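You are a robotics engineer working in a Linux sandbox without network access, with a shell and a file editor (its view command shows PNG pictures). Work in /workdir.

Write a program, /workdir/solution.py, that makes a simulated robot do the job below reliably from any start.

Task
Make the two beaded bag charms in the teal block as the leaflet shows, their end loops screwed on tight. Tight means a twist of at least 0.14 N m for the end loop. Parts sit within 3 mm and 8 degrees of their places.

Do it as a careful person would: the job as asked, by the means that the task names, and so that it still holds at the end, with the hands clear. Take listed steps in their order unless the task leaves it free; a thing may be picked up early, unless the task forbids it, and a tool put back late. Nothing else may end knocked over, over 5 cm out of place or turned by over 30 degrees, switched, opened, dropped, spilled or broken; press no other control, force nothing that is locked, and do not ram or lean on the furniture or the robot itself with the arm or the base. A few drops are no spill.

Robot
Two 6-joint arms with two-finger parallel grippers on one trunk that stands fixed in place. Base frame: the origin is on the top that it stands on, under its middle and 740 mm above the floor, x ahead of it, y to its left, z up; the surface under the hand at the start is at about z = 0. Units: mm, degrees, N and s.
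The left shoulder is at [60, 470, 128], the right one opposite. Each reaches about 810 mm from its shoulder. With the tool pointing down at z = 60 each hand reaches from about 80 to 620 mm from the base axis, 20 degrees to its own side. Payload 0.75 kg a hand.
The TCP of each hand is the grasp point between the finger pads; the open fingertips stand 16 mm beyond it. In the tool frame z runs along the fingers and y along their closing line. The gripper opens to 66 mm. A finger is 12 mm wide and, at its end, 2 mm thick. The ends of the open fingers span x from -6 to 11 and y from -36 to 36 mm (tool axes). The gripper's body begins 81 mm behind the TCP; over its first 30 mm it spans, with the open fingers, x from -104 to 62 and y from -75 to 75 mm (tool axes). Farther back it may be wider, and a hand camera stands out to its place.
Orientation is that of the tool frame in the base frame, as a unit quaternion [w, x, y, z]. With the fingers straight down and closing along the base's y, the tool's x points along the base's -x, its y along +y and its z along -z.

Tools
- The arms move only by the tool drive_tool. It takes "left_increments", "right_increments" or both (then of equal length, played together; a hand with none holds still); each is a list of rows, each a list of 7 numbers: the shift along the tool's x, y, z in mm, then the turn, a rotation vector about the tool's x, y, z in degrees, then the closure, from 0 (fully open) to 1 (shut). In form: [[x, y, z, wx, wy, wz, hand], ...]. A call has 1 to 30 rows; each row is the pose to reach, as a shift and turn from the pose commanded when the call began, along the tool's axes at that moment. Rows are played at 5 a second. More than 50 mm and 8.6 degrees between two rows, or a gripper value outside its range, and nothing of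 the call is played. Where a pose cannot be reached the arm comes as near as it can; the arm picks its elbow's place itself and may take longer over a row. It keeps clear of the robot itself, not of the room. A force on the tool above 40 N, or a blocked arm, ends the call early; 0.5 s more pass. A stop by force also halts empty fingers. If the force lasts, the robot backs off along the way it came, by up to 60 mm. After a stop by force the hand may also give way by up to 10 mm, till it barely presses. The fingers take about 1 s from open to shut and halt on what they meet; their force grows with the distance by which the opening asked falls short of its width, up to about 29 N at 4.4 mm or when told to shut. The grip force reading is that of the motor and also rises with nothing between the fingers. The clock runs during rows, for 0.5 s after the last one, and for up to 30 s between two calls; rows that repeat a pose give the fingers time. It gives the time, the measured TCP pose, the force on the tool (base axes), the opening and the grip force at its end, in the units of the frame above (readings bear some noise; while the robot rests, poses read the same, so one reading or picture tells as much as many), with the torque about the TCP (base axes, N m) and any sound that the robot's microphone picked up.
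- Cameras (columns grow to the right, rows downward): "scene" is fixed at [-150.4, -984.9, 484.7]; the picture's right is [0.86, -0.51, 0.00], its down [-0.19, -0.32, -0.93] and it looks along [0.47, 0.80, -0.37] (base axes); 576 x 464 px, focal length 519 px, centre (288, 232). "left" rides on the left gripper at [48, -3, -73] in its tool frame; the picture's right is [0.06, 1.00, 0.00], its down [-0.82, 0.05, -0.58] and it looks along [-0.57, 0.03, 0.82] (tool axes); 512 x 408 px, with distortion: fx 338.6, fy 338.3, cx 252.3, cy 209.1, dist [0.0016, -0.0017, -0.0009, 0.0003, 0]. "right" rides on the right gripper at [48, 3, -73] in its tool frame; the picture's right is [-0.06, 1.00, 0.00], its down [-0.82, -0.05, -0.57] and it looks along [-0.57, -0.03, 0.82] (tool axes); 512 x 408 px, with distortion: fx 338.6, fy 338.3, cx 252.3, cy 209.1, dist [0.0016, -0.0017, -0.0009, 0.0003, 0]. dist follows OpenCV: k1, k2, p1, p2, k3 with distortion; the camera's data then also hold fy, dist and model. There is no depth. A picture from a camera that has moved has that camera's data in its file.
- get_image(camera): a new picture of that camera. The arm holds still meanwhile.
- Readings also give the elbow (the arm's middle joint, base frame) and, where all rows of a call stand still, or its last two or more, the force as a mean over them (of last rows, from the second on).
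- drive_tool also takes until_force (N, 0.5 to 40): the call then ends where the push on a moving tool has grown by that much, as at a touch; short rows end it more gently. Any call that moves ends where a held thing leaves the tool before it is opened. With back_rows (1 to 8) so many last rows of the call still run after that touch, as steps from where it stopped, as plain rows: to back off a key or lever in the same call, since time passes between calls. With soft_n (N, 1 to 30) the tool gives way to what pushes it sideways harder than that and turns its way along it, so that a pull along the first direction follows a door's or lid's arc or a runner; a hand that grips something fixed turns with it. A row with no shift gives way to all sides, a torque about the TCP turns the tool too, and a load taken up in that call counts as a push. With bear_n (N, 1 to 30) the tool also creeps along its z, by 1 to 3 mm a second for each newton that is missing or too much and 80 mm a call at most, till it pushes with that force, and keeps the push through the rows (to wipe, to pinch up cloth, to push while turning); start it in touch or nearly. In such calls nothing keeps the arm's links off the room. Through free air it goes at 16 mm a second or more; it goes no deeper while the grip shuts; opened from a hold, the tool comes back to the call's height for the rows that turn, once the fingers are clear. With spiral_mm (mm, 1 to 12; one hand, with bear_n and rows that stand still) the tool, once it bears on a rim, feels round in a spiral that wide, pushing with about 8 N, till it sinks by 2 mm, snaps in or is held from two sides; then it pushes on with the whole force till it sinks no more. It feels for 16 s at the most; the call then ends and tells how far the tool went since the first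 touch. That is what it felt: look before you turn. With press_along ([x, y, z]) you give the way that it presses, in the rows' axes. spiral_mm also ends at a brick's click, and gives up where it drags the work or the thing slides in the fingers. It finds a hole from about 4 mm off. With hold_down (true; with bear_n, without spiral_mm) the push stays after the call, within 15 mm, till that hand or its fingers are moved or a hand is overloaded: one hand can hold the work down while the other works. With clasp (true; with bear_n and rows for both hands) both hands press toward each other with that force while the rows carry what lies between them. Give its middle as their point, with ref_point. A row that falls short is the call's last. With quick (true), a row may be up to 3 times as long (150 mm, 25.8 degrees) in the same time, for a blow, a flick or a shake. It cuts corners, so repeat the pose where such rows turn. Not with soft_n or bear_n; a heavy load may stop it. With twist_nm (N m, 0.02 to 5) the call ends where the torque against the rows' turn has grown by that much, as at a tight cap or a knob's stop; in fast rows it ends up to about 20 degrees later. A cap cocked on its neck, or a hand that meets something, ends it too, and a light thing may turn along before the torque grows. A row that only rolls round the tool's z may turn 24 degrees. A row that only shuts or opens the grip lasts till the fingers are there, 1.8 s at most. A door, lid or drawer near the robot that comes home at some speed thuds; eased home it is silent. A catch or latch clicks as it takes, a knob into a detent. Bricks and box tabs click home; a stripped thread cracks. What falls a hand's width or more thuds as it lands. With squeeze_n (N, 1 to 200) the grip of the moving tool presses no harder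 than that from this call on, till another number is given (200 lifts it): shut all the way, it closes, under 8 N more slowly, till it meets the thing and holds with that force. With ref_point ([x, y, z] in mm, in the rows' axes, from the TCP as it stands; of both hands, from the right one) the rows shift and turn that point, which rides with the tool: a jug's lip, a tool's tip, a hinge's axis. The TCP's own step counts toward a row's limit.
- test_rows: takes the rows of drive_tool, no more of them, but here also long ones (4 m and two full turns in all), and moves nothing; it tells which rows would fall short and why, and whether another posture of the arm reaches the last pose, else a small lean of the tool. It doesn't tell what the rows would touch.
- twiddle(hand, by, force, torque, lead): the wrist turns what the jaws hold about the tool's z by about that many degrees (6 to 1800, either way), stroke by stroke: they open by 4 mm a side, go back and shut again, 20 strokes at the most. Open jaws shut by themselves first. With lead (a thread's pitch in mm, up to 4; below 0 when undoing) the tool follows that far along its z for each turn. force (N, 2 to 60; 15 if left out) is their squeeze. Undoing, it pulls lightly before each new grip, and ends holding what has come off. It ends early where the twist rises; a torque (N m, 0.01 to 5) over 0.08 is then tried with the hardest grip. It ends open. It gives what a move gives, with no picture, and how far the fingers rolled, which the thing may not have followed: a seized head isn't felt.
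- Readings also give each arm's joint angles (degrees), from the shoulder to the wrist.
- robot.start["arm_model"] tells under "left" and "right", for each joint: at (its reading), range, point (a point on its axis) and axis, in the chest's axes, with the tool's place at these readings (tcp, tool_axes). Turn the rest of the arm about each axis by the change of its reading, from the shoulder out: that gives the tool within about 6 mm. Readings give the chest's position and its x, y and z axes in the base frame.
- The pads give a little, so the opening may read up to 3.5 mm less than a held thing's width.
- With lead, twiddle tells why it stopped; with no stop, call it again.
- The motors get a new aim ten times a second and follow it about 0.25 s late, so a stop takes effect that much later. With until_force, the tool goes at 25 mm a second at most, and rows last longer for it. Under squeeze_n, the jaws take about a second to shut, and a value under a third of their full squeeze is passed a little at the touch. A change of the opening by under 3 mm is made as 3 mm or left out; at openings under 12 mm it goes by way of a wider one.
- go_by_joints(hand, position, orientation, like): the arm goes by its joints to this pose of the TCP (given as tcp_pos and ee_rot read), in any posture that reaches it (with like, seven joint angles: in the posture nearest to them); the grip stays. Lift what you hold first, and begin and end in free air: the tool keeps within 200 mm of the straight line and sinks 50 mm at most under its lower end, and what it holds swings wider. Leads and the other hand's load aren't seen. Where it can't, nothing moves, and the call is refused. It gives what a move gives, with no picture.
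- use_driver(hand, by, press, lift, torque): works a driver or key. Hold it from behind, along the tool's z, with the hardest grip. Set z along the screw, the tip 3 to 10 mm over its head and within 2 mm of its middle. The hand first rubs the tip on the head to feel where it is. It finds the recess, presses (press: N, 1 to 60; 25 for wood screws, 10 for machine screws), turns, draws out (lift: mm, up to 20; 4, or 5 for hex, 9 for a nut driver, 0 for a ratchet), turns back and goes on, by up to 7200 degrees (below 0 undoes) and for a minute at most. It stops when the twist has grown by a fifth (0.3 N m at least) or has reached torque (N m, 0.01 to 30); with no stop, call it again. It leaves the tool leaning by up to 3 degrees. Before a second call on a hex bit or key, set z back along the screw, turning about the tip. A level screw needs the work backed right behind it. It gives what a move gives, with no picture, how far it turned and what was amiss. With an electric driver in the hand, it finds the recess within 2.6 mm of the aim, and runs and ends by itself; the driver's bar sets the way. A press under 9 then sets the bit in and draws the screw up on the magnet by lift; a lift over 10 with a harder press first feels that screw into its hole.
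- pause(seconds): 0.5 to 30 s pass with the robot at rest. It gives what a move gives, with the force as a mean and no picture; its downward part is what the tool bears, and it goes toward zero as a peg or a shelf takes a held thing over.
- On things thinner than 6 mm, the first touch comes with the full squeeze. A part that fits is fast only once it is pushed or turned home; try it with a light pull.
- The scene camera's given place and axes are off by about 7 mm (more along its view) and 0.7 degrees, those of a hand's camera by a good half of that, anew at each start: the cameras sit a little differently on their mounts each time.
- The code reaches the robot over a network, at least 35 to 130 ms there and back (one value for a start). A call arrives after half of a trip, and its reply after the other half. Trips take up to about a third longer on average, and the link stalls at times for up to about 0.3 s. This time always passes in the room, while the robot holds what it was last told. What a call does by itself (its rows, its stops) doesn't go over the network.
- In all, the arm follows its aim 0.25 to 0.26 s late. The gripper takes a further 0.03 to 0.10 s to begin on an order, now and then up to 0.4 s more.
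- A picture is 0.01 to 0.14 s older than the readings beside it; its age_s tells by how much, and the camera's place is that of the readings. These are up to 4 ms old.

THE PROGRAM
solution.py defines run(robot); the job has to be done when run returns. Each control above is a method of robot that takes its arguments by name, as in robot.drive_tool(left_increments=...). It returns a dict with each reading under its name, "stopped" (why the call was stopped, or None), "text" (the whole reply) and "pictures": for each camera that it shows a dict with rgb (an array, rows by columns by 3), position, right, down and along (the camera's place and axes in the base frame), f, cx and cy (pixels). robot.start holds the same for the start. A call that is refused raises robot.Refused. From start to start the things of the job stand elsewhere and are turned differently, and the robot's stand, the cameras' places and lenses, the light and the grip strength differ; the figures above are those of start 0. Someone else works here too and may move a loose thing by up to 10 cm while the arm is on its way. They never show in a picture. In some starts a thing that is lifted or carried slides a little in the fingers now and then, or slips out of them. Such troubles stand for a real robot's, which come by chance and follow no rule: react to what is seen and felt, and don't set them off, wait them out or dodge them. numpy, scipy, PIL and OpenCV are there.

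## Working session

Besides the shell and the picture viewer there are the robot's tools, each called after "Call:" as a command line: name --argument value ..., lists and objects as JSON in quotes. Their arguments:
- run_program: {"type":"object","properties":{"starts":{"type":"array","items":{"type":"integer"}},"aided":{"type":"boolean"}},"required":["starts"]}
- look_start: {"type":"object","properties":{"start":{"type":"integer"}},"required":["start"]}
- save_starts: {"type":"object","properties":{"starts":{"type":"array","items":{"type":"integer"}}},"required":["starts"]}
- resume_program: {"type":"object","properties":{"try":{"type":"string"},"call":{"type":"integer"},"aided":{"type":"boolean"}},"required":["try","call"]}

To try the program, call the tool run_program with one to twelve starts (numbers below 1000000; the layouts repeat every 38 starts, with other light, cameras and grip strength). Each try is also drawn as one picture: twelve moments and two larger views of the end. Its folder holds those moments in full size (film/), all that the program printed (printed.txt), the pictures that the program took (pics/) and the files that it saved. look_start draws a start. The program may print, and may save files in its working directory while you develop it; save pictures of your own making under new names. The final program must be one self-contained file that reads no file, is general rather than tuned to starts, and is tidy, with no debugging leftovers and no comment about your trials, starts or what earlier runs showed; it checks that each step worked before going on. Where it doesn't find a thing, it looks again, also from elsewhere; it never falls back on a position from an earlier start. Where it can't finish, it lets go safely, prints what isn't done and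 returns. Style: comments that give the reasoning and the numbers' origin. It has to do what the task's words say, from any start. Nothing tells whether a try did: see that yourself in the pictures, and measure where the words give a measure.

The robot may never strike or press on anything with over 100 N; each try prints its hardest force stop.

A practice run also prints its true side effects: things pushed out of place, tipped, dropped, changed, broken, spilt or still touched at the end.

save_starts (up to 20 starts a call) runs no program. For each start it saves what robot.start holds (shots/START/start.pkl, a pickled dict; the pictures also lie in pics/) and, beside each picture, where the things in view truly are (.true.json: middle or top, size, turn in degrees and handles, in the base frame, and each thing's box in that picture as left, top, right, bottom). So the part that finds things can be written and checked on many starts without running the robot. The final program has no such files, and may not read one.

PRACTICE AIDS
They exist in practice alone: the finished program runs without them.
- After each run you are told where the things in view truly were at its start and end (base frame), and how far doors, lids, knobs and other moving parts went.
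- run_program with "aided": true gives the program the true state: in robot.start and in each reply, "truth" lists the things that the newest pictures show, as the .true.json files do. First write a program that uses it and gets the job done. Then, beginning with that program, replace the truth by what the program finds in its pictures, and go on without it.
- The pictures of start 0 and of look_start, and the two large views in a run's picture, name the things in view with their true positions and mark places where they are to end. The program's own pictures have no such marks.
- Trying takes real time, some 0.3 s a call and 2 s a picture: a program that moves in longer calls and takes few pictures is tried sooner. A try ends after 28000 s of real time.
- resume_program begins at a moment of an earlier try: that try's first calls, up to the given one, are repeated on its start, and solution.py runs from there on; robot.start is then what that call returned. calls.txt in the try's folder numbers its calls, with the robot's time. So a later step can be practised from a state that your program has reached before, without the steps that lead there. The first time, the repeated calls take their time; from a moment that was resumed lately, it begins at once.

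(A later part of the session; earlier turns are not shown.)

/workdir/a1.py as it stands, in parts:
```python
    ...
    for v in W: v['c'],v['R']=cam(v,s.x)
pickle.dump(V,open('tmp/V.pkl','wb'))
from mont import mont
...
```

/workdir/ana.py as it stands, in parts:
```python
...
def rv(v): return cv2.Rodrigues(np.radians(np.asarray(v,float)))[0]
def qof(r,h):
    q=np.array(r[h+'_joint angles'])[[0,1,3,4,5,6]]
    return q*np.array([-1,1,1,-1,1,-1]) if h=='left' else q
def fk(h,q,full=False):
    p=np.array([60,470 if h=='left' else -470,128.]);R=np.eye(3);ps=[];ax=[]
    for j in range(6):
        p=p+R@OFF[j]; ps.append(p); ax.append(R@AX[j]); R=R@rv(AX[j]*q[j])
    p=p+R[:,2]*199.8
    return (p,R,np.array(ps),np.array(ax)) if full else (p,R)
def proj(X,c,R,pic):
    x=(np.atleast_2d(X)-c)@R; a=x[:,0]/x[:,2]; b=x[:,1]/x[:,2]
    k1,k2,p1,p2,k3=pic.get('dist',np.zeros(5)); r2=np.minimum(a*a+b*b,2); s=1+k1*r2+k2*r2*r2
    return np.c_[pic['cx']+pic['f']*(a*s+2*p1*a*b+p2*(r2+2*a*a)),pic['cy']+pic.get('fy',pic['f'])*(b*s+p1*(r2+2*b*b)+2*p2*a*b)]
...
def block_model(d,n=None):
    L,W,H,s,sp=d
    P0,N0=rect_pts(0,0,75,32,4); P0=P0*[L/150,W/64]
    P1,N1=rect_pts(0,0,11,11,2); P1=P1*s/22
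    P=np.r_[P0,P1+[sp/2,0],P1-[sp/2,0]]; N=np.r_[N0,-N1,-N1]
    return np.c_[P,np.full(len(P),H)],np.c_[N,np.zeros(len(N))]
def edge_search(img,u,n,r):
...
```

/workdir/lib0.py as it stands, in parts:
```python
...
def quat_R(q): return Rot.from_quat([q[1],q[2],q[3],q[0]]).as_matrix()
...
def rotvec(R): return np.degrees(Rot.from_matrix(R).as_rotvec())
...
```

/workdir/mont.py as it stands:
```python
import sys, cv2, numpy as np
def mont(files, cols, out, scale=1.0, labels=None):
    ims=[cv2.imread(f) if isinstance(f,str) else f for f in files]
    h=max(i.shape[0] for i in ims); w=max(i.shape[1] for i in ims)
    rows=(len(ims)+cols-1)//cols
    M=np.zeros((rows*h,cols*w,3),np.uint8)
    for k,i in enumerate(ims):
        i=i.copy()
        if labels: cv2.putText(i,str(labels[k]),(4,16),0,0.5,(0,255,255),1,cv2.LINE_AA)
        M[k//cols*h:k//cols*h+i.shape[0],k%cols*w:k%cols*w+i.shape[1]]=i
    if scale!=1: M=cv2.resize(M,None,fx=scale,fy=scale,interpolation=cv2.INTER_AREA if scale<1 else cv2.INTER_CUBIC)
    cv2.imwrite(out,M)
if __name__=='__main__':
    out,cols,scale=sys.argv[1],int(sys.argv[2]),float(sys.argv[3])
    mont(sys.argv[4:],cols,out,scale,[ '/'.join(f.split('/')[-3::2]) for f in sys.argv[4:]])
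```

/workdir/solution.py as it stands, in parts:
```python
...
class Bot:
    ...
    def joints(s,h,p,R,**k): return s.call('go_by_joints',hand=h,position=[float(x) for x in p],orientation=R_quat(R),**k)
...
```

View /workdir/tmp/m.png

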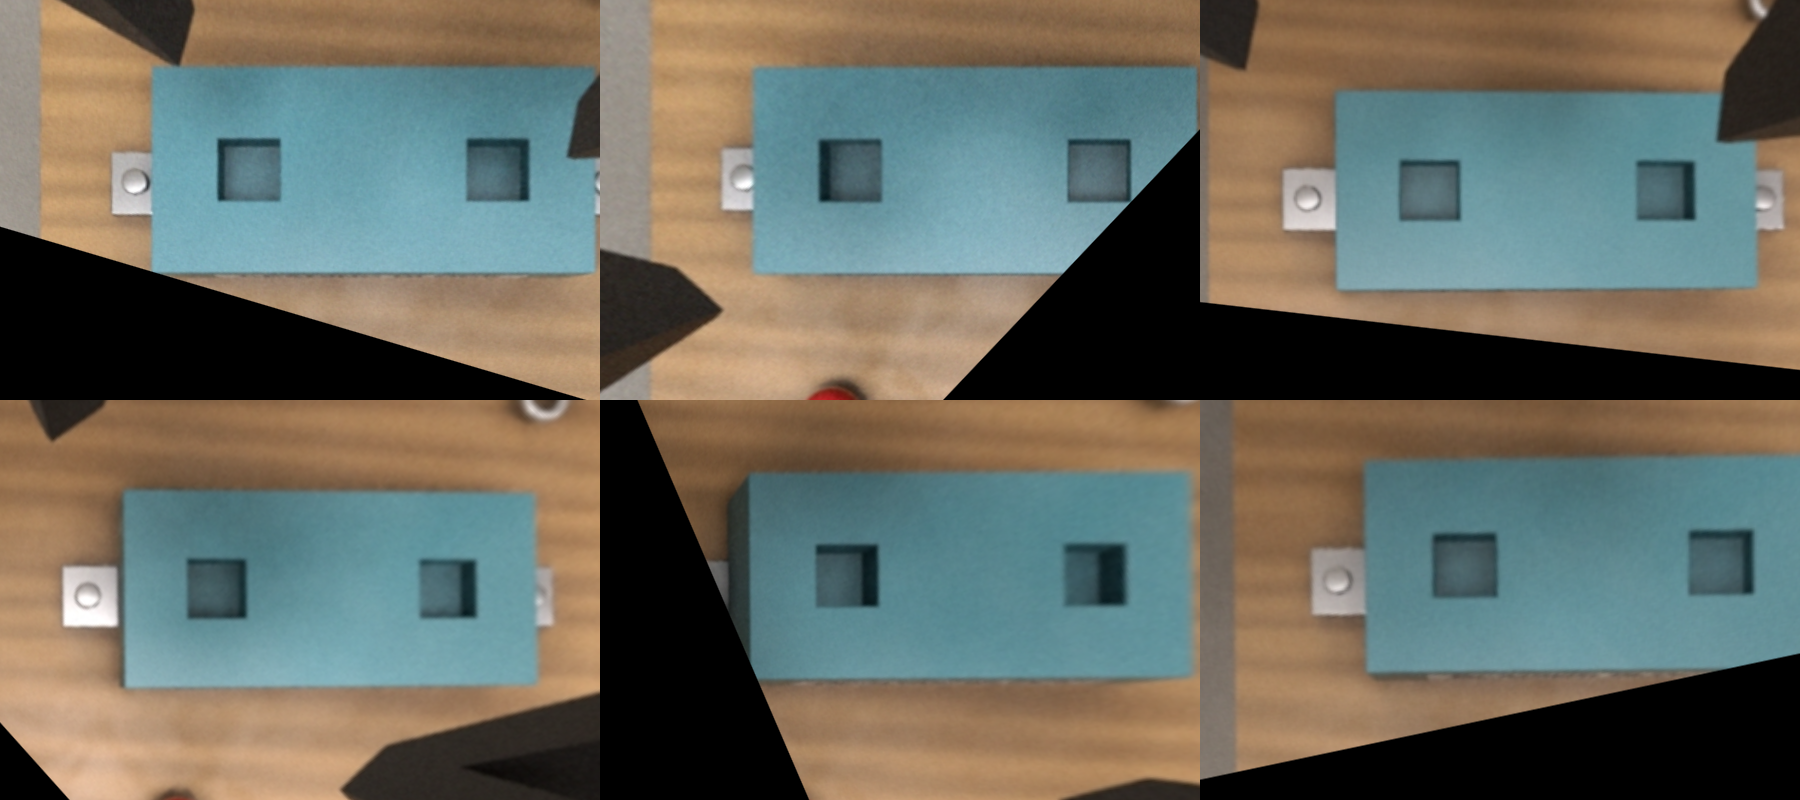

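```bash
cd /workdir; cat > a2.py <<'E'
from ana import *
from mont import mont
V=pickle.load(open('tmp/V.pkl','rb'))
g=np.array([145,68,25,20.7,82.5, 259,-90,90.])  # L W H s sp x y yaw
def world(g):
    P,N=block_model(g[:5]); R=rv([0,0,g[7]]); return P@R.T+[g[5],g[6],0],N@R.T
def camx(v,x): return v['c']+x[:3], v['R']@rv(x[3:6])
def meas(v,g,r):
    X,N=world(g); u=proj(X,v['c'],v['R'],v['pic']); T=np.c_[-N[:,1],N[:,0],0*N[:,0]]
    t=proj(X+T*0.5,v['c'],v['R'],v['pic'])-u; t/=np.linalg.norm(t,axis=1)[:,None]; n=np.c_[t[:,1],-t[:,0]]
    n*=np.sign(((proj(X+N*0.5,v['c'],v['R'],v['pic'])-u)*n).sum(1))[:,None]
    off,ok,sc=edge_search(cv2.GaussianBlur(v['pic']['rgb'].astype(np.float32),(0,0),0.6),u,n,r)
    v['e']=(ok,(u+off[:,None]*n)[ok],n[ok])
def rs(v,g,x):
    c,R=camx(v,x); X,N=world(g); ok,m,n=v['e']
    r=[((proj(X[ok],c,R,v['pic'])-m)*n).sum(1)/0.3]
    for B,u in v['obs']: r.append((proj(B,c,R,v['pic'])[0]-u)/0.8)
    return np.concatenate(r)
for v in V:
    # coarse: shift picture so the teal masks overlap
    rgb=v['pic']['rgb'].astype(float); teal=((rgb[...,2]-rgb[...,0])>20)&(rgb[...,1]>70)
    best=None
    X=np.array([[1,1],[1,-1],[-1,-1],[-1,1]])*g[:2]/2; X=np.c_[X,[25]*4]@rv([0,0,90]).T+[g[5],g[6],0]
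    u=proj(X,v['c'],v['R'],v['pic']); m=np.zeros((508,612),np.float32); cv2.fillPoly(m,[(u+50).astype(np.int32)],1)
    sc=cv2.matchTemplate(m,(teal*1.0-0.5*(~teal&(rgb.max(2)>70))).astype(np.float32),cv2.TM_CCORR); iy,ix=np.unravel_index(sc.argmax(),sc.shape)
    du,dv=50-ix,50-iy; v['R']=v['R']@rv([np.degrees(dv/338/1.15),-np.degrees(du/338),0])
for it,r in enumerate((12,8,5,3,3,2,2)):
    for v in V:
        meas(v,g,r)
        s=least_squares(lambda x:np.r_[rs(v,g,x),x/[5,5,5,1,1,1]],np.zeros(6),loss='cauchy',f_scale=r/2); v['c'],v['R']=camx(v,s.x)
    if it>=2:
        import scipy.sparse as sp
        f=lambda x:np.concatenate([rs(v,x[:8],x[8+6*i:14+6*i]) for i,v in enumerate(V)])
        ns=[len(rs(v,g,np.zeros(6))) for v in V]; S=sp.hstack([np.ones((sum(ns),8)),sp.block_diag([np.ones((n,6)) for n in ns])]).tocsr()
        x=np.r_[g,np.zeros(6*len(V))]
        for k in range(4):
            r0=f(x); J=np.zeros((len(r0),len(x)))
            for j in range(8): d=np.zeros(len(x));d[j]=1e-3; J[:,j]=(f(x+d)-r0)/1e-3
            idx=np.repeat(np.arange(len(V)),ns)
            for j in range(6): d=np.zeros(len(x));d[8+j::6]=1e-3; J[np.arange(len(r0)),8+6*idx+j]=(f(x+d)-r0)/1e-3
            w=1/(1+(r0/1.5)**2); H=J.T@(J*w[:,None])+1e-3*np.eye(len(x)); x=x-np.linalg.solve(H,J.T@(w*r0))
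        g=x[:8]; C=np.sqrt(np.diag(np.linalg.inv(H)))
        for i,v in enumerate(V): v['c'],v['R']=camx(v,x[8+6*i:14+6*i]); v['sd']=C[8+6*i:14+6*i]
        print(g,C[:8],np.median(np.abs(r0))*0.3)
pickle.dump((V,g),open('tmp/V2.pkl','wb'))
for v in V:
    h=v['h'];q=qof(v['r'],h); p,R,ps,ax=fk(h,q,True); D=v['R']@v['R0'].T
    print(h,q,'tool rot err',R.T@rotvec(D),'tcp err',v['c']+D@(p-v['c0'])-p,v['sd'][3:].max().round(2),v['e'][0].sum())
E
python3 a2.py
```

```text
[149.31  69.28  24.01  21.14  83.73 260.4  -89.76  89.96] [0.38 0.17 0.43 0.05 0.21 0.19 0.19 0.07] 0.11773394699727992
[149.28  69.26  24.12  21.13  83.7  260.35 -89.73  89.96] [0.38 0.17 0.43 0.05 0.21 0.19 0.19 0.07] 0.11126891128888944
[149.3   69.27  24.09  21.13  83.72 260.36 -89.74  89.96] [0.38 0.17 0.43 0.05 0.21 0.19 0.19 0.07] 0.11057592002842376
[149.29  69.27  24.08  21.13  83.71 260.37 -89.75  89.97] [0.38 0.17 0.43 0.05 0.21 0.19 0.19 0.07] 0.11039885032135105
[149.3   69.27  24.03  21.13  83.72 260.38 -89.75  89.97] [0.38 0.17 0.43 0.05 0.21 0.19 0.19 0.07] 0.11028355779398122
right [61.6 24.  74.5  3.  89.8 19.8] tool rot err [-2.9   1.12  0.05] tcp err [ 0.97 -4.99  5.39] 0.2 168
right [ 72.3  25.4  57.2  -9.6 105.1 127.2] tool rot err [ 1.61  2.14 -0.51] tcp err [-4.41 -2.36  2.95] 0.2 160
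right [68.   5.3 93.3 -5.5 74.  32.3] tool rot err [-2.    1.6   0.86] tcp err [-0.66 -5.4   3.8 ] 0.15 174
right [ 59.1   4.2 103.8   7.7  60.2 -33.9] tool rot err [-1.35 -1.22  1.45] tcp err [ 2.23 -3.47  4.72] 0.15 107
right [ 66.4  46.1  27.7  -3.8 124.8 -12.5] tool rot err [-2.52 -0.39 -1.3 ] tcp err [ 3.9  -3.86  4.38] 0.39 126
right [ 75.3  19.9  74.9 -13.8  90.9 107.5] tool rot err [0.93 2.66 0.02] tcp err [-4.59 -4.16  2.73] 0.13 181
right [61.6 15.6 87.   2.7 77.6 73.4] tool rot err [-0.57  2.56  0.69] tcp err [-3.14 -3.61  5.24] 0.14 179
right [ 69.1  15.5  75.7  -6.   90.9 108.7] tool rot err [0.9  2.8  0.05] tcp err [-4.36 -3.43  3.73] 0.18 174
right [ 62.3  20.6  61.4   1.7 101.9  24.7] tool rot err [-2.8   1.36 -0.35] tcp err [ 2.16 -6.04  5.06] 0.34 167
right [ 59.8   7.2  89.    4.4  78.6 -38.1] tool rot err [-1.66 -1.57  0.67] tcp err [ 1.89 -2.88  4.7 ] 0.25 105
right [62.6 18.7 79.9  1.4 85.2 12. ] tool rot err [-3.15  0.64  0.23] tcp err [ 1.46 -5.51  5.08] 0.2 164
right [64.1 14.9 84.1 -0.2 81.   9.2] tool rot err [-2.93  0.53  0.49] tcp err [ 1.35 -5.29  4.66] 0.19 151
right [ 76.    0.3  93.2 -13.5  77.7  59.6] tool rot err [-1.06  2.35  0.77] tcp err [-2.31 -5.68  2.77] 0.15 190
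right [65.8 11.8 87.1 -3.  79.8 69. ] tool rot err [-0.92  2.49  0.56] tcp err [-2.93 -4.85  4.15] 0.13 190
left [-66.6  52.9  16.   -5.3 113.9 -63.3] tool rot err [5.08 0.16 5.28] tcp err [  1.51 -11.39  11.64] 0.24 180
left [ -62.8   40.    40.1  -10.5   98.7 -106.8] tool rot err [1.68 3.73 4.65] tcp err [ 0.41 -3.68  0.82] 0.43 118
left [-66.4  21.4  65.8  -4.6  80.2  19.8] tool rot err [ 1.03 -3.24  3.93] tcp err [-5.89 -8.82  2.32] 0.19 164
left [-71.2  21.7  77.4   2.5  64.2  -9.6] tool rot err [ 2.45 -1.92  3.29] tcp err [-4.09 -7.9   3.43] 0.11 178
left [-66.9  53.2  17.9  -5.  121.8 -22.2] tool rot err [ 3.82 -3.79  5.68] tcp err [ -0.41 -13.25  10.19] 0.18 190
left [-64.   43.3  44.2 -10.7  93.2 -91.8] tool rot err [2.47 2.86 4.36] tcp err [-0.56 -5.15  1.19] 0.17 162
left [-65.8  46.4  33.5  -6.9 109.  -33. ] tool rot err [ 3.68 -0.52  4.99] tcp err [-1.98 -8.32 -0.54] 0.19 173
left [-65.7  52.5  15.7  -7.4 117.  -47.3] tool rot err [3.69 0.29 5.22] tcp err [-0.67 -7.79  0.4 ] 0.27 173
left [-69.8  19.8  79.9   0.5  65.1  -2.6] tool rot err [ 2.11 -2.31  3.37] tcp err [-4.56 -8.29  3.31] 0.11 190
left [-69.3  34.8  37.9  -1.2 101.1  13.9] tool rot err [ 1.48 -3.09  4.71] tcp err [-6.29 -8.8   0.45] 0.19 155
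left [-78.3  24.   70.7  13.9  74.6 -50.4] tool rot err [3.24 0.54 3.79] tcp err [-4.49 -7.51  1.51] 0.13 190
left [-72.2  39.6  27.1   3.8 108.  -39.2] tool rot err [ 3.3  -0.47  4.99] tcp err [-3.19 -8.38  0.46] 0.24 179
left [-70.6  49.1  13.5   1.5 116.1 -83. ] tool rot err [1.96 2.21 5.36] tcp err [-0.55 -6.43 -3.56] 0.19 177
left [-70.5  50.7  13.5   1.1 115.2 -70.2] tool rot err [3.75 1.2  5.29] tcp err [-0.49 -8.09  3.09] 0.19 189
```

```bash
cd /workdir; cat > a3.py <<'E'
from ana import *
V,g=pickle.load(open('tmp/V2.pkl','rb'))
for h in ('right','left'):
    W=[v for v in V if v['h']==h]; n=len(W)
    def cam(v,dq,x):
        q=qof(v['r'],h); p,R=fk(h,q); p2,R2=fk(h,q+dq); D=R2@R.T
        return p2+D@(v['c0']-p)+R2@x[:3], D@v['R0']@rv(x[3:6])
    def res(x):
        r=[x[:3]/3,x[3:6]/0.4,x[6:12]/3]
        for i,v in enumerate(W):
            e=x[12+6*i:18+6*i]; c,R=cam(v,x[6:12]+e,x)
            b=np.array([260,-90,24.])
            r+=[((b-c)@R-(b-v['c'])@v['R'])/0.3,rotvec(R.T@v['R'])/0.2,e/[0.2,0.2,0.2,0.6,0.6,0.6]]
        return np.concatenate(r)
    s=least_squares(res,np.zeros(12+6*n),loss='soft_l1'); x=s.x; print(h,x[:12])
    pq=None
    for i,v in enumerate(W):
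        q=qof(v['r'],h); p,R,ps,ax=fk(h,q,True); com=p-R[:,2]*120-R[:,0]*10
        tau=[np.cross(com-ps[j],[0,0,-1])@ax[j] for j in range(1,6)]
        print(q,x[12+6*i:18+6*i],'lever',np.round(tau),'dir',np.sign(q-pq).astype(int) if pq is not None else ''); pq=q
E
python3 a3.py
```

```text
right [ 1.43 -2.8  -1.84  0.11  0.02  0.03 -1.25 -0.48  0.16  2.7   0.33 -1.12]
[61.6 24.  74.5  3.  89.8 19.8] [-0.1   0.03  0.03  0.07  0.05 -0.13] lever [471. 294.  -1.  -2.  -0.] dir 
[ 72.3  25.4  57.2  -9.6 105.1 127.2] [ 0.11  0.03  0.03 -0.04 -0.09  0.13] lever [463. 281.  20. -16.  -0.] dir [ 1  1 -1 -1  1  1]
[68.   5.3 93.3 -5.5 74.  32.3] [-0.   -0.01 -0.08 -0.    0.1  -0.03] lever [402. 315.  12.  19.  -0.] dir [-1 -1  1  1 -1 -1]
[ 59.1   4.2 103.8   7.7  60.2 -33.9] [ 0.08 -0.05  0.05 -0.17 -0.04  0.18] lever [392. 310. -14.  24.  -0.] dir [-1 -1  1  1 -1 -1]
[ 66.4  46.1  27.7  -3.8 124.8 -12.5] [ 0.06  0.09  0.04 -0.01 -0.11  0.2 ] lever [529. 272.   2. -16.   0.] dir [ 1  1 -1 -1  1  1]
[ 75.3  19.9  74.9 -13.8  90.9 107.5] [ 0.11 -0.03 -0.01 -0.01 -0.01  0.  ] lever [447. 288.  28. -11.  -0.] dir [ 1 -1  1 -1 -1  1]
[61.6 15.6 87.   2.7 77.6 73.4] [ 0.08  0.03 -0.04 -0.07  0.15  0.09] lever [433. 295.   6.   3.   0.] dir [-1 -1  1  1 -1 -1]
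[ 69.1  15.5  75.7  -6.   90.9 108.7] [ 0.   -0.01  0.01  0.1  -0.03 -0.05] lever [431. 294.  18.  -6.  -0.] dir [ 1 -1 -1 -1  1  1]
[ 62.3  20.6  61.4   1.7 101.9  24.7] [-0.25  0.03 -0.    0.12 -0.02 -0.1 ] lever [462. 301.   2.   4.  -0.] dir [-1  1 -1  1  1 -1]
[ 59.8   7.2  89.    4.4  78.6 -38.1] [ 0.04 -0.01  0.03 -0.16 -0.12  0.1 ] lever [410. 313. -12.  15.   0.] dir [-1 -1  1  1 -1 -1]
[62.6 18.7 79.9  1.4 85.2 12. ] [-0.19 -0.01  0.03  0.19  0.03 -0.25] lever [454. 301.   0.   4.   0.] dir [ 1  1 -1 -1  1  1]
[64.1 14.9 84.1 -0.2 81.   9.2] [-0.13 -0.01  0.01  0.12  0.03 -0.18] lever [441. 306.   2.  10.  -0.] dir [ 1 -1  1 -1 -1 -1]
[ 76.    0.3  93.2 -13.5  77.7  59.6] [ 0.03 -0.06 -0.13  0.02  0.05  0.01] lever [378. 317.  26.  17.   0.] dir [ 1 -1  1 -1 -1  1]
[65.8 11.8 87.1 -3.  79.8 69. ] [ 0.03 -0.01  0.   -0.06  0.03 -0.02] lever [422. 302.  13.   5.   0.] dir [-1  1 -1  1  1  1]
left [-3.92 -0.91  5.94  0.24  0.01  0.08  0.32 -1.67  1.7  -2.61 -2.65  4.56]
[-66.6  52.9  16.   -5.3 113.9 -63.3] [ 0.09 -0.87 -0.18  0.   -0.94 -0.03] lever [556. 281.  -2.   1.   0.] dir 
[ -62.8   40.    40.1  -10.5   98.7 -106.8] [ 0.24  0.09  0.06 -0.15  0.12  0.22] lever [533. 294.   5.  -1.   0.] dir [ 1 -1  1 -1 -1 -1]
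[-66.4  21.4  65.8  -4.6  80.2  19.8] [-0.05  0.02  0.03  0.13 -0.11  0.06] lever [491. 326.  10.  27.  -0.] dir [-1 -1  1  1 -1  1]
[-71.2  21.7  77.4   2.5  64.2  -9.6] [-0.06 -0.07 -0.04  0.01  0.21  0.09] lever [495. 329.  -5.  32.  -0.] dir [-1  1  1  1 -1 -1]
[-66.9  53.2  17.9  -5.  121.8 -22.2] [ 0.07 -1.06 -0.19  0.02 -1.31  0.03] lever [551. 275.   2.  -9.   0.] dir [ 1  1 -1 -1  1 -1]
[-64.   43.3  44.2 -10.7  93.2 -91.8] [0.09 0.06 0.07 0.02 0.17 0.07] lever [548. 298.   5.  -1.   0.] dir [ 1 -1  1 -1 -1 -1]
[-65.8  46.4  33.5  -6.9 109.  -33. ] [ 0.14  0.11  0.06 -0.17  0.02 -0.02] lever [550. 291.   4.  -4.  -0.] dir [-1  1 -1  1  1  1]
[-65.7  52.5  15.7  -7.4 117.  -47.3] [ 0.14  0.1   0.07 -0.15  0.12 -0.15] lever [552. 278.   2.  -0.  -0.] dir [ 1  1 -1 -1  1 -1]
[-69.8  19.8  79.9   0.5  65.1  -2.6] [-0.09 -0.08 -0.05  0.07  0.14  0.09] lever [484. 326.  -1.  31.  -0.] dir [-1 -1  1  1 -1  1]
[-69.3  34.8  37.9  -1.2 101.1  13.9] [-0.07  0.11  0.09  0.09 -0.07 -0.06] lever [525. 305.   4.  18.   0.] dir [ 1  1 -1 -1  1  1]
[-78.3  24.   70.7  13.9  74.6 -50.4] [-0.21 -0.07 -0.12 -0.08  0.21  0.12] lever [497. 320. -25.  20.   0.] dir [-1 -1  1  1 -1 -1]
[-72.2  39.6  27.1   3.8 108.  -39.2] [-0.12  0.08  0.06  0.07  0.06 -0.14] lever [527. 290. -11.  15.  -0.] dir [ 1  1 -1 -1  1  1]
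[-70.6  49.1  13.5   1.5 116.1 -83. ] [-0.06  0.48  0.14  0.04  0.37 -0.08] lever [535. 269. -10.   3.  -0.] dir [ 1  1 -1 -1  1 -1]
[-70.5  50.7  13.5   1.1 115.2 -70.2] [-0.05 -0.11 -0.05  0.01 -0.18 -0.1 ] lever [544. 274. -10.   4.  -0.] dir [ 1  1  0 -1 -1  1]
```

```bash
cd /workdir; cat >> ana.py <<'E'
def ik(h,p,R,q):
    q=np.array(q,float)
    for i in range(30):
        p0,R0,ps,ax=fk(h,q,True); e=np.r_[p-p0,np.radians(rotvec(R@R0.T))*200]
        J=np.r_[np.cross(ax,p0-ps).T,ax.T*200]
        q+=np.degrees(np.linalg.solve(J.T@J+1*np.eye(6),J.T@e))
        if np.abs(e).max()<1e-3: break
    return q
E
cat > a4.py <<'E'
from ana import *
import sys
L=pickle.load(open('runs/005_start0/log.pkl','rb'))
st=pickle.load(open('shots/0/start.pkl','rb'))
for h in ('right','left'):
    p=np.array(st[h+'_tcp_pos']); R=quat_R(st[h+'_ee_rot']); pq=qof(st,h); pt=0
    for i,(n,k,r) in enumerate(L):
        if n=='drive_tool' and h+'_increments' in k:
            row=np.array(k[h+'_increments'][-1]); p=p+R@row[:3]; R=R@rv(row[3:6])
        elif n!='pause' or h=='left':
            pt=r.get('t',pt); continue
        qm=ik(h,np.array(r[h+'_tcp_pos']),quat_R(r[h+'_ee_rot']),qof(r,h)); qc=ik(h,p,R,qm)
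        if i<2 or 35<i<60 or i>102: print(h,i,'dt %.1f'%(r['t']-pt),'move',qc-pq,'err',qm-qc, np.array(r[h+'_tcp_pos'])-p)
        pq=qc; pt=r['t']
E
python3 a4.py
```

```text
right 1 dt 1.5 move [ 11.62   1.02  13.21   0.1  -15.03  11.92] err [-0.12 -0.48 -0.29 -0.1   0.21 -0.33] [ 1.3 -0.1  5. ]
right 36 dt 0.7 move [ 0.06  0.16 -0.24  0.    0.07  0.06] err [ 0.2  -0.2   0.44 -0.16 -0.19  0.24] [-1.5 -0.8 -0.8]
right 37 dt 0.8 move [ 0.06  0.16 -0.24 -0.    0.07  0.06] err [ 0.14 -0.32  0.51 -0.16 -0.15  0.17] [-1.3  -1.5  -0.31]
right 38 dt 0.7 move [ 0.06  0.17 -0.24  0.    0.07  0.06] err [ 0.09 -0.39  0.49 -0.21 -0.2   0.13] [-0.7  -1.5   0.39]
right 39 dt 0.7 move [ 0.06  0.17 -0.24 -0.    0.07  0.06] err [ 0.02 -0.3   0.28 -0.21 -0.08  0.07] [-0.   -1.2   0.79]
right 40 dt 0.8 move [ 0.06  0.17 -0.24 -0.    0.07  0.06] err [-0.08 -0.4   0.49 -0.1  -0.13 -0.06] [-0.   -2.1   0.49]
right 41 dt 0.7 move [ 0.06  0.17 -0.24  0.    0.07  0.06] err [ 0.01 -0.58  0.72 -0.21 -0.25  0.05] [-0.6  -2.6   0.59]
right 42 dt 0.8 move [ 0.06  0.17 -0.24 -0.    0.07  0.06] err [-0.07 -0.5   0.54 -0.21 -0.15 -0.02] [ 0.1  -2.4   0.89]
right 43 dt 0.7 move [ 0.06  0.17 -0.24  0.    0.08  0.06] err [-0.03 -0.4   0.48 -0.21 -0.19  0.01] [ 0.1  -1.9   0.49]
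right 44 dt 0.7 move [ 0.06  0.17 -0.24 -0.    0.08  0.06] err [-0.09 -0.5   0.53 -0.21 -0.14 -0.05] [ 0.3  -2.5   0.99]
right 45 dt 0.8 move [ 0.06  0.17 -0.24  0.    0.08  0.06] err [-0.04 -0.39  0.38 -0.21 -0.09  0.01] [ 0.2  -1.8   0.99]
right 46 dt 0.7 move [-0.06 -0.17  0.24 -0.   -0.08 -0.06] err [ 0.01 -0.22  0.11 -0.21  0.01  0.05] [ 0.3  -0.8   1.09]
right 47 dt 0.8 move [-0.06 -0.17  0.24 -0.   -0.08 -0.06] err [ 0.08 -0.04 -0.16 -0.21  0.09  0.12] [0.3  0.3  1.09]
right 48 dt 0.7 move [-0.06 -0.17  0.24 -0.   -0.08 -0.06] err [ 0.13  0.12 -0.36 -0.21  0.14  0.18] [0.3  1.2  0.99]
right 49 dt 0.7 move [-0.06 -0.17  0.24 -0.   -0.07 -0.06] err [ 0.19  0.3  -0.48 -0.16  0.24  0.22] [-0.1   1.7   0.29]
right 50 dt 0.8 move [-0.06 -0.17  0.24 -0.   -0.07 -0.06] err [ 0.14  0.45 -0.55 -0.11  0.3   0.17] [ 0.1   1.7  -0.51]
right 51 dt 0.7 move [-0.06 -0.17  0.24 -0.   -0.07 -0.06] err [ 0.24  0.56 -0.57 -0.16  0.32  0.27] [-0.3  2.  -1.2]
right 52 dt 0.8 move [-0.06 -0.17  0.24  0.   -0.07 -0.06] err [ 0.17  0.72 -0.36 -0.11  0.09  0.08] [-0.1  1.7 -3.5]
right 53 dt 0.7 move [-0.06 -0.17  0.24  0.   -0.07 -0.06] err [ 0.2   0.9  -0.48 -0.06  0.19  0.21] [-0.3   2.1  -4.19]
right 54 dt 0.8 move [-0.06 -0.16  0.24  0.   -0.07 -0.06] err [ 0.19  0.93 -0.32 -0.12  0.11  0.11] [-0.3   1.6  -5.18]
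right 55 dt 0.7 move [-0.06 -0.16  0.24 -0.   -0.07 -0.06] err [ 0.2   0.89 -0.31 -0.12  0.13  0.11] [-0.4   1.5  -4.97]
right 56 dt 0.7 move [-0.06 -0.16  0.24 -0.   -0.07 -0.06] err [ 0.15  0.96 -0.45 -0.12  0.2   0.07] [ 0.1   1.7  -4.75]
right 57 dt 0.8 move [-0.06 -0.16  0.24  0.   -0.07 -0.06] err [ 0.21  1.11 -0.66 -0.12  0.26  0.12] [ 0.11  2.6  -4.74]
right 58 dt 0.7 move [-0.06 -0.16  0.24 -0.   -0.07 -0.06] err [ 0.21  1.09 -0.65 -0.12  0.27  0.12] [ 0.11  2.5  -4.63]
right 59 dt 0.7 move [-0.06 -0.16  0.23  0.   -0.07 -0.06] err [ 0.19  1.12 -0.68 -0.12  0.27  0.1 ] [ 0.31  2.6  -4.72]
right 103 dt 0.7 move [-0.   -0.04 -0.14 -0.    0.18 -0.  ] err [ 0.03  0.11  0.57 -0.11 -0.22  0.06] [-0.71 -1.66 -3.7 ]
right 104 dt 2.6 move [-0.  0. -0.  0.  0. -0.] err [ 0.05  0.05  0.55 -0.16 -0.3   0.08] [-0.51 -1.36 -3.2 ]
right 105 dt 2.5 move [-0.  0. -0.  0.  0.  0.] err [ 0.06  0.09  0.39 -0.16 -0.18 -0.02] [-0.41 -1.06 -2.7 ]
right 106 dt 2.6 move [ 0.  0. -0. -0.  0.  0.] err [ 0.09  0.11  0.26 -0.16 -0.07  0.01] [-0.51 -0.76 -2.2 ]
right 107 dt 1.9 move [ -1.04  10.65 -13.65   3.24  11.39 -43.1 ] err [ 0.14 -0.52  0.68 -0.36 -0.27  0.49] [-0.84 -1.87  0.68]
right 109 dt 3.6 move [ 10.88   1.13 -16.98 -12.81  15.28 108.07] err [ 0.01 -0.24  0.31  0.02 -0.08 -0.21] [-0.43 -0.86  0.36]
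right 111 dt 3.4 move [ -4.63 -21.14  36.87   4.64 -31.42 -95.55] err [ 0.37  0.83 -0.43 -0.59  0.15  0.5 ] [ 0.24  2.26 -3.35]
right 113 dt 2.2 move [ -8.84   0.1   10.47  13.03 -13.77 -66.05] err [ 0.18 -0.41 -0.47 -0.28  0.23  0.16] [0.34 1.48 5.35]
right 115 dt 1.6 move [  7.64  43.66 -80.58 -11.95  66.89  21.72] err [-0.11 -2.12  3.78  0.13 -2.05  0.02] [-0.09 -2.23  0.85]
right 117 dt 4.0 move [  8.89 -29.81  52.06 -10.02 -36.38 120.13] err [-0.08  1.4  -0.82  0.1   0.41 -0.24] [ 0.94  2.61 -6.57]
right 119 dt 1.4 move [-13.86  -3.51  11.62  17.05 -13.02 -34.81] err [ 0.13  0.63 -0.31 -0.47  0.03  0.45] [ 1.21  0.88 -3.25]
right 121 dt 1.5 move [  7.64   0.75 -12.08  -9.22  13.26  36.18] err [-0.   -0.14  0.34  0.04  0.19 -0.32] [-0.84 -1.87 -0.7 ]
right 123 dt 3.0 move [ -7.17   5.11 -14.1    7.97  11.02 -84.93] err [ 0.32 -0.22  0.26 -0.3   0.    0.59] [-1.83 -0.32  0.45]
right 125 dt 2.4 move [ -2.48 -14.38  27.81   3.04 -23.13 -62.59] err [ 0.33  0.7  -0.03 -0.56 -0.07  0.38] [ 0.11  1.11 -5.  ]
right 127 dt 2.0 move [ 3.28 12.53 -9.42 -3.51  6.45 50.89] err [-0.17 -0.24  0.3   0.01  0.05 -0.36] [ 0.43 -1.97  0.36]
right 129 dt 1.0 move [ 1.25 -5.44  5.6  -1.65 -4.95 -3.62] err [ 0.01  1.27 -0.94 -0.04  0.67  0.34] [ 1.13  2.1  -4.62]
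right 131 dt 2.0 move [ 12.08 -14.09   8.59 -13.46  -2.41  51.18] err [-0.08  0.89 -0.52  0.08 -0.08 -0.31] [ 1.09  3.37 -3.09]
right 133 dt 1.4 move [-10.37  12.76  -7.54  10.98   2.43   9.17] err [ 0.13 -0.38  0.87 -0.44 -0.38 -0.14] [-0.54 -2.61 -1.69]
right 135 dt 3.0 move [-39.11 -28.94  15.31   3.09  15.21 -42.14] err [ 0.03  0.54  0.59  0.2  -0.34  0.03] [ 0.17  1.04 -5.62]
left 0 dt 2.6 move [ 25.43 -33.23  30.98  -0.     1.25  25.03] err [ 0.48  0.53 -0.07 -0.36 -0.5   0.11] [ 3.3 -0.5 -2.1]
left 136 dt 4.1 move [-40.04  72.27 -89.35  -5.83  20.4  -37.16] err [ 0.   -1.89  2.59  0.51 -1.24  0.32] [0.01 3.94 4.34]
left 138 dt 2.0 move [  3.84 -15.26  25.72  -5.25 -16.27 -43.63] err [-0.07 -0.18  2.16  0.59 -0.75  0.47] [-0.17  3.06 -9.89]
left 140 dt 4.4 move [ -3.79 -18.86  26.83   6.09 -19.19 127.34] err [ 0.13  0.17  0.89  0.43  0.04 -0.2 ] [ 1.39  3.45 -7.06]
left 142 dt 1.4 move [ -4.78   2.09  11.13   7.35 -15.51 -30.03] err [ 0.16 -1.63  1.38  0.09 -0.5   0.34] [0.13 4.84 6.83]
left 144 dt 1.6 move [  4.52  32.68 -63.17  -8.38  60.2  -13.59] err [-0.06 -2.96  5.47  1.04 -3.25  1.41] [ 0.21  5.24 -0.97]
left 146 dt 2.8 move [  3.08 -11.5   27.08  -5.4  -28.9  -69.57] err [-0.26 -1.01  3.99  0.78 -2.6   1.36] [ -1.38   2.9  -11.58]
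left 148 dt 2.4 move [ -2.2    6.94 -15.78   3.73  18.39  59.  ] err [ 0.13 -5.08  9.38  0.79 -5.46  1.13] [0.77 5.3  0.66]
left 150 dt 1.4 move [   0.81 -379.38 1111.18  540.72  867.32 -202.73] err [   -0.6    379.92 -1118.52  -540.4   -865.27   189.72] [ -9.02  14.43 -17.19]
left 152 dt 2.2 move [   -7.29   351.79 -1067.52  -526.99  -908.09   217.38] err [ 2.63 -3.99 12.08 -5.57 -8.51 16.92] [ -2.09  21.6  -31.11]
left 154 dt 1.3 move [  2.52  14.86 -39.01  -4.82  33.37  19.62] err [ 0.6  -3.92  9.19 -2.41 -5.9  13.69] [-10.43  20.34 -22.54]
left 156 dt 2.2 move [ -9.23  -4.63  19.33  15.68 -16.71 -62.11] err [  0.84 -10.06  22.55  -3.05 -15.63  11.59] [ -9.51  26.1  -31.81]
left 158 dt 1.3 move [  300.97 -2916.    6285.25  2353.32 -3236.95  3252.67] err [ -294.08  2921.64 -6306.45 -2366.32  3254.81 -3229.99] [-11.75  23.33 -19.97]
left 160 dt 2.0 move [ -290.2   3287.48 -7030.91 -2371.16  3618.49 -3325.18] err [  -2.22 -355.83  709.78    2.47 -355.05   51.57] [-23.47  24.36  -7.65]
left 162 dt 1.2 move [   0.96 -329.6   656.94   -1.47 -327.39   29.84] err [ -3.11 -25.49  54.58   3.64 -29.48  34.38] [-30.81  22.24 -13.08]
left 164 dt 3.8 move [  -0.42 -109.12  152.21   -0.54  -43.06    4.35] err [ 42.85  16.22 -10.21   1.85  -6.43  75.41] [184.66  53.21 -10.64]
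```

```bash
mkdir -p /workdir/src; cd /workdir
cat > src/a_base.py <<'E'
import itertools

import cv2
import numpy as np
from scipy import ndimage
from scipy.optimize import least_squares

# ---------------------------------------------------------------- geometry

X, Y, Z = np.eye(3)


def turn(vector):
    """Rotation matrix of a rotation vector in degrees."""
    return cv2.Rodrigues(np.radians(np.asarray(vector, float)))[0]


def turn_of(R):
    """Rotation vector in degrees of a rotation matrix (exact for tiny turns too)."""
    skew = np.array([R[2, 1] - R[1, 2], R[0, 2] - R[2, 0], R[1, 0] - R[0, 1]]) / 2
    sin, cos = np.linalg.norm(skew), (np.trace(R) - 1) / 2
    if cos < -0.9:
        return np.degrees(cv2.Rodrigues(R)[0].ravel())
    return np.degrees(skew * (np.arctan2(sin, cos) / sin if sin > 1e-9 else 1))


def unit(v):
    return v / np.maximum(np.linalg.norm(v, axis=-1, keepdims=True), 1e-9)


def norm(v):
    return float(np.linalg.norm(v))


def wrap(angle, period=360):
    return (angle + period / 2) % period - period / 2


def bearing(v):
    return float(np.degrees(np.arctan2(v[1], v[0])))


def heading(angle):
    return turn(Z * angle)[:, 0]


def at_height(p, z):
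    return np.array([p[0], p[1], z], float)


def facing(yaw, lean=0.0):
    """Tool axes with the fingers down and the hand camera looking toward `yaw`.

    A positive lean swings the fingertips toward `yaw`, which lowers the camera.
    """
    return turn(Z * yaw) @ turn(-Y * lean) @ np.diag([-1.0, 1.0, -1.0])


# -------------------------------------------------------------- kinematics

# Link lengths and joint ranges are those of robot.start["arm_model"], turned
# back to zero angles. The left arm reads its three roll joints mirrored.
SHOULDER = {"left": np.array([60.0, 470, 128]), "right": np.array([60.0, -470, 128])}
MIRROR = {"left": np.array([-1, 1, 1, -1, 1, -1]), "right": np.ones(6)}
AXES = np.array([Z, Y, Y, Z, Y, Z])
LINKS = np.array([[0, 0, 0], [0, 0, 0], [59.55, 0, 300], [0, 0, 0], [0, 0, 300], [0, 0, 0]])
HAND_LENGTH = 199.8
# Kept inside the true ranges, and clear of the stretched elbow and the straight
# wrist, where small steps of the tool need large steps of the joints.
LOWEST = np.array([-170, -95, 24, -150, 14, -168])
HIGHEST = np.array([170, 66, 168, 150, 122, 168])


def forward(side, q):
    """TCP place, tool axes, and the joints' places and axes for the angles q."""
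    p, R, places, axes = SHOULDER[side], np.eye(3), [], []
    for link, axis, angle in zip(LINKS, AXES, q):
        p = p + R @ link
        places.append(p)
        axes.append(R @ axis)
        R = R @ turn(axis * angle)
    return p + R[:, 2] * HAND_LENGTH, R, np.array(places), np.array(axes)


def jacobian(side, q):
    """Shift (mm) and turn (degrees) of the TCP for a degree of each joint."""
    p, _, places, axes = forward(side, q)
    return np.vstack([np.radians(np.cross(axes, p - places)).T, axes.T])


def inverse(side, p, R):
    """Joint angles with the elbow up; a pose too far away gives the stretched arm."""
    wrist = p - R[:, 2] * HAND_LENGTH - SHOULDER[side]
    upper, fore, far = norm(LINKS[2]), norm(LINKS[4]), norm(wrist)
    slope = np.arctan2(norm(wrist[:2]), wrist[2])

    def corner(a, b):
        return np.arccos(np.clip((a * a + far * far - b * b) / (2 * a * far), -1, 1))

    shoulder = np.degrees(slope - corner(upper, fore) - np.arctan2(LINKS[2][0], LINKS[2][2]))
    forearm = np.degrees(slope + corner(fore, upper))
    W = (turn(Z * bearing(wrist)) @ turn(Y * forearm)).T @ R
    return np.array([bearing(wrist), shoulder, forearm - shoulder, bearing(W[:2, 2]),
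                     np.degrees(np.arccos(np.clip(W[2, 2], -1, 1))), bearing([-W[2, 0], W[2, 1]])])
E
cat > a5.py <<'E'
exec(open('src/a_base.py').read())
import pickle
from ana import qof,quat_R,ik
np.set_printoptions(precision=3,suppress=True)
L=pickle.load(open('runs/005_start0/log.pkl','rb'))
st=pickle.load(open('shots/0/start.pkl','rb'))
h='right';p=np.array(st[h+'_tcp_pos']); R=quat_R(st[h+'_ee_rot']); E=[];T=[];dq=[]
for i,(n,k,r) in enumerate(L[:135]):
    if n=='drive_tool' and h+'_increments' in k:
        row=np.array(k[h+'_increments'][-1]); p=p+R@row[:3]; R=R@turn(row[3:6])
        qm=inverse(h,np.array(r[h+'_tcp_pos']),quat_R(r[h+'_ee_rot'])); qc=inverse(h,p,R); dq.append(qm-qof(r,h))
        J=jacobian(h,qm); tau=np.degrees(J[:3].T)@r[h+'_contact_force']/1000+J[3:].T@r[h+'_torque']
        E.append(qm-qc);T.append(tau)
E=np.array(E);T=np.array(T); print(np.std(dq,0))
for j in range(6):
    a=np.polyfit(T[:,j],E[:,j],1); print(j,a,np.std(E[:,j]-np.polyval(a,T[:,j])),np.std(E[:,j]),np.percentile(T[:,j],[3,97]),np.percentile(E[:,j],[3,97]))
E
python3 a5.py
python3 - <<'E'
import json,numpy as np
rows=[]
for s in range(38):
    seen={}
    for c in ['scene','left','right']:
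        for t in json.load(open(f'/workdir/shots/{s}/pics/000_{c}.true.json'))['things']: seen[(t['name'],tuple(t['centre']))]=t
    T=list(seen.values()); P=[t for t in T if t['name'].split()[-1] in('bead','bar','loop')]; C=np.array([t['centre'][:2] for t in P])
    D=np.linalg.norm(C[:,None]-C,axis=2)+np.eye(len(C))*999
    o=[s,len(P),'pair',D.min().round(),'trunk',np.linalg.norm(C,axis=1).min().round(),'base',min(np.linalg.norm(C-[60,470],axis=1).min(),np.linalg.norm(C-[60,-470],axis=1).min()).round(),'far',np.minimum(np.linalg.norm(C-[60,470],axis=1),np.linalg.norm(C-[60,-470],axis=1)).max().round()]
    for t in T:
        if t['name'] in('leaflet','bead pattern card'):
            a=np.radians(t['yaw']); e=np.array([np.cos(a),np.sin(a)]); n=np.array([-e[1],e[0]]); d=np.c_[np.abs((C-t['centre'][:2])@e)-t['size'][0]/2,np.abs((C-t['centre'][:2])@n)-96.5]
            o+=[t['name'][:4],t['centre'][:2],t['yaw'],np.linalg.norm(np.maximum(d,0),axis=1).min().round()]
    print(*o)
E
```

```text
[0.035 0.047 0.065 0.057 0.071 0.068]
0 [0.17  0.051] 0.12889477974986568 0.1352506342220135 [-0.507  0.389] [-0.199  0.283]
1 [-0.138  0.096] 0.5128473304550444 0.5220536087115903 [-1.104  1.33 ] [-0.5    1.099]
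2 [ 0.226 -0.028] 0.3721966639522948 0.5662698228959197 [-2.668  2.71 ] [-0.722  0.657]
3 [ 0.068 -0.144] 0.10422937119866298 0.1045046765763614 [-0.229  0.209] [-0.403  0.027]
4 [-0.147  0.051] 0.2503437073103926 0.2942858609720945 [-1.717  1.591] [-0.324  0.413]
5 [2.291 0.034] 0.17383313807104794 0.1812564307870774 [-0.04  0.04] [-0.308  0.416]
0 12 pair 53.0 trunk 163.0 base 250.0 far 484.0 leaf [543.0, -41.0] -95.0 42.0 bead [490.0, -496.0] -66.0 122.0
1 12 pair 62.0 trunk 170.0 base 288.0 far 583.0 leaf [568.0, 36.0] -92.0 34.0 bead [578.0, -460.0] -109.0 131.0
2 14 pair 50.0 trunk 120.0 base 269.0 far 576.0 leaf [600.0, 9.0] -93.0 63.0 bead [577.0, -367.0] -96.0 137.0
3 14 pair 52.0 trunk 170.0 base 197.0 far 473.0 leaf [556.0, -93.0] -90.0 54.0
4 12 pair 58.0 trunk 184.0 base 274.0 far 593.0 leaf [604.0, -9.0] -93.0 46.0
5 14 pair 43.0 trunk 150.0 base 251.0 far 529.0 leaf [645.0, 11.0] -92.0 73.0 bead [664.0, -325.0] -90.0 116.0
6 14 pair 46.0 trunk 129.0 base 143.0 far 462.0 leaf [512.0, -32.0] -76.0 84.0 bead [475.0, -376.0] -91.0 79.0
7 12 pair 57.0 trunk 110.0 base 128.0 far 450.0 bead [400.0, -347.0] -57.0 97.0
8 13 pair 50.0 trunk 221.0 base 284.0 far 593.0 leaf [607.0, -29.0] -92.0 46.0 bead [564.0, -445.0] -74.0 90.0
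9 14 pair 57.0 trunk 96.0 base 256.0 far 503.0 leaf [508.0, 28.0] -89.0 53.0 bead [493.0, -314.0] -84.0 80.0
10 13 pair 45.0 trunk 84.0 base 212.0 far 458.0 leaf [513.0, 68.0] -91.0 104.0 bead [453.0, -358.0] -128.0 155.0
11 14 pair 42.0 trunk 101.0 base 213.0 far 555.0 leaf [554.0, 139.0] -90.0 48.0 bead [496.0, -298.0] -53.0 145.0
12 14 pair 49.0 trunk 151.0 base 247.0 far 552.0 bead [454.0, -324.0] -113.0 47.0
13 14 pair 43.0 trunk 131.0 base 269.0 far 529.0 leaf [514.0, -40.0] -90.0 38.0 bead [441.0, -476.0] -80.0 177.0
14 14 pair 46.0 trunk 149.0 base 192.0 far 532.0 bead [466.0, -340.0] -106.0 139.0
15 14 pair 47.0 trunk 154.0 base 155.0 far 473.0 bead [374.0, -411.0] -68.0 86.0
16 14 pair 53.0 trunk 184.0 base 193.0 far 589.0 leaf [605.0, -44.0] -87.0 80.0 bead [614.0, -375.0] -90.0 99.0
17 14 pair 57.0 trunk 91.0 base 145.0 far 556.0 leaf [543.0, -31.0] -92.0 61.0 bead [518.0, -421.0] -66.0 97.0
18 14 pair 48.0 trunk 111.0 base 170.0 far 529.0 bead [482.0, -398.0] -101.0 140.0
19 12 pair 45.0 trunk 85.0 base 233.0 far 468.0 leaf [490.0, -2.0] -84.0 45.0 bead [499.0, -416.0] -88.0 153.0
20 14 pair 49.0 trunk 75.0 base 181.0 far 460.0 bead [348.0, -325.0] -92.0 140.0 leaf [404.0, 150.0] -89.0 56.0
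21 14 pair 53.0 trunk 169.0 base 270.0 far 545.0 leaf [552.0, -4.0] -91.0 30.0 bead [453.0, -376.0] -99.0 57.0
22 12 pair 54.0 trunk 193.0 base 119.0 far 515.0 bead [448.0, -410.0] -74.0 218.0
23 13 pair 52.0 trunk 133.0 base 271.0 far 560.0 leaf [600.0, -125.0] -94.0 77.0
24 13 pair 50.0 trunk 191.0 base 123.0 far 549.0 leaf [492.0, -40.0] -89.0 41.0 bead [435.0, -477.0] -73.0 132.0
25 13 pair 49.0 trunk 88.0 base 199.0 far 588.0 leaf [563.0, 36.0] -91.0 38.0 bead [456.0, -469.0] -113.0 91.0
26 14 pair 40.0 trunk 176.0 base 261.0 far 538.0 bead [468.0, -424.0] -114.0 70.0
27 14 pair 47.0 trunk 237.0 base 237.0 far 635.0 leaf [659.0, -83.0] -88.0 54.0
28 14 pair 47.0 trunk 182.0 base 165.0 far 527.0 leaf [555.0, -63.0] -90.0 38.0 bead [540.0, -458.0] -80.0 100.0
29 14 pair 56.0 trunk 158.0 base 180.0 far 517.0 leaf [502.0, -44.0] -87.0 42.0
30 12 pair 62.0 trunk 152.0 base 211.0 far 504.0 leaf [561.0, -79.0] -89.0 39.0
31 14 pair 57.0 trunk 221.0 base 216.0 far 592.0 leaf [641.0, 6.0] -88.0 74.0
32 14 pair 47.0 trunk 153.0 base 178.0 far 558.0 leaf [659.0, -59.0] -90.0 92.0 bead [627.0, -424.0] -109.0 147.0
33 14 pair 55.0 trunk 182.0 base 283.0 far 561.0 leaf [607.0, -26.0] -87.0 79.0 bead [478.0, -434.0] -129.0 90.0
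34 14 pair 47.0 trunk 167.0 base 175.0 far 581.0 leaf [563.0, 40.0] -90.0 40.0 bead [501.0, -333.0] -95.0 139.0
35 14 pair 44.0 trunk 211.0 base 322.0 far 610.0
36 14 pair 54.0 trunk 127.0 base 196.0 far 551.0 leaf [500.0, 8.0] -92.0 39.0 bead [477.0, -361.0] -107.0 149.0
37 14 pair 59.0 trunk 171.0 base 218.0 far 523.0 leaf [548.0, -91.0] -87.0 60.0 bead [509.0, -459.0] -90.0 108.0
```

```bash
cd /workdir; python3 - <<'E'
import cv2,numpy as np,pickle
from mont import mont
ims=[]
for s in (0,1,2,3,4,5):
    for h in('left','right'):
        im=cv2.imread(f'shots/{s}/pics/000_{h}.png')
        ims.append(im[90:230,60:460])
mont(ims,4,'tmp/m.png',1.25)
V,g=pickle.load(open('tmp/V2.pkl','rb'))
M=[np.median([v['pic']['rgb'] for v in V if v['h']==h],0)[...,::-1] for h in('left','right')]
M=[(np.clip(m/140,0,1)**0.7*255).astype(np.uint8) for m in M]
mont(M,2,'tmp/m2.png',1.8)
E
```

```text
(no output)
```

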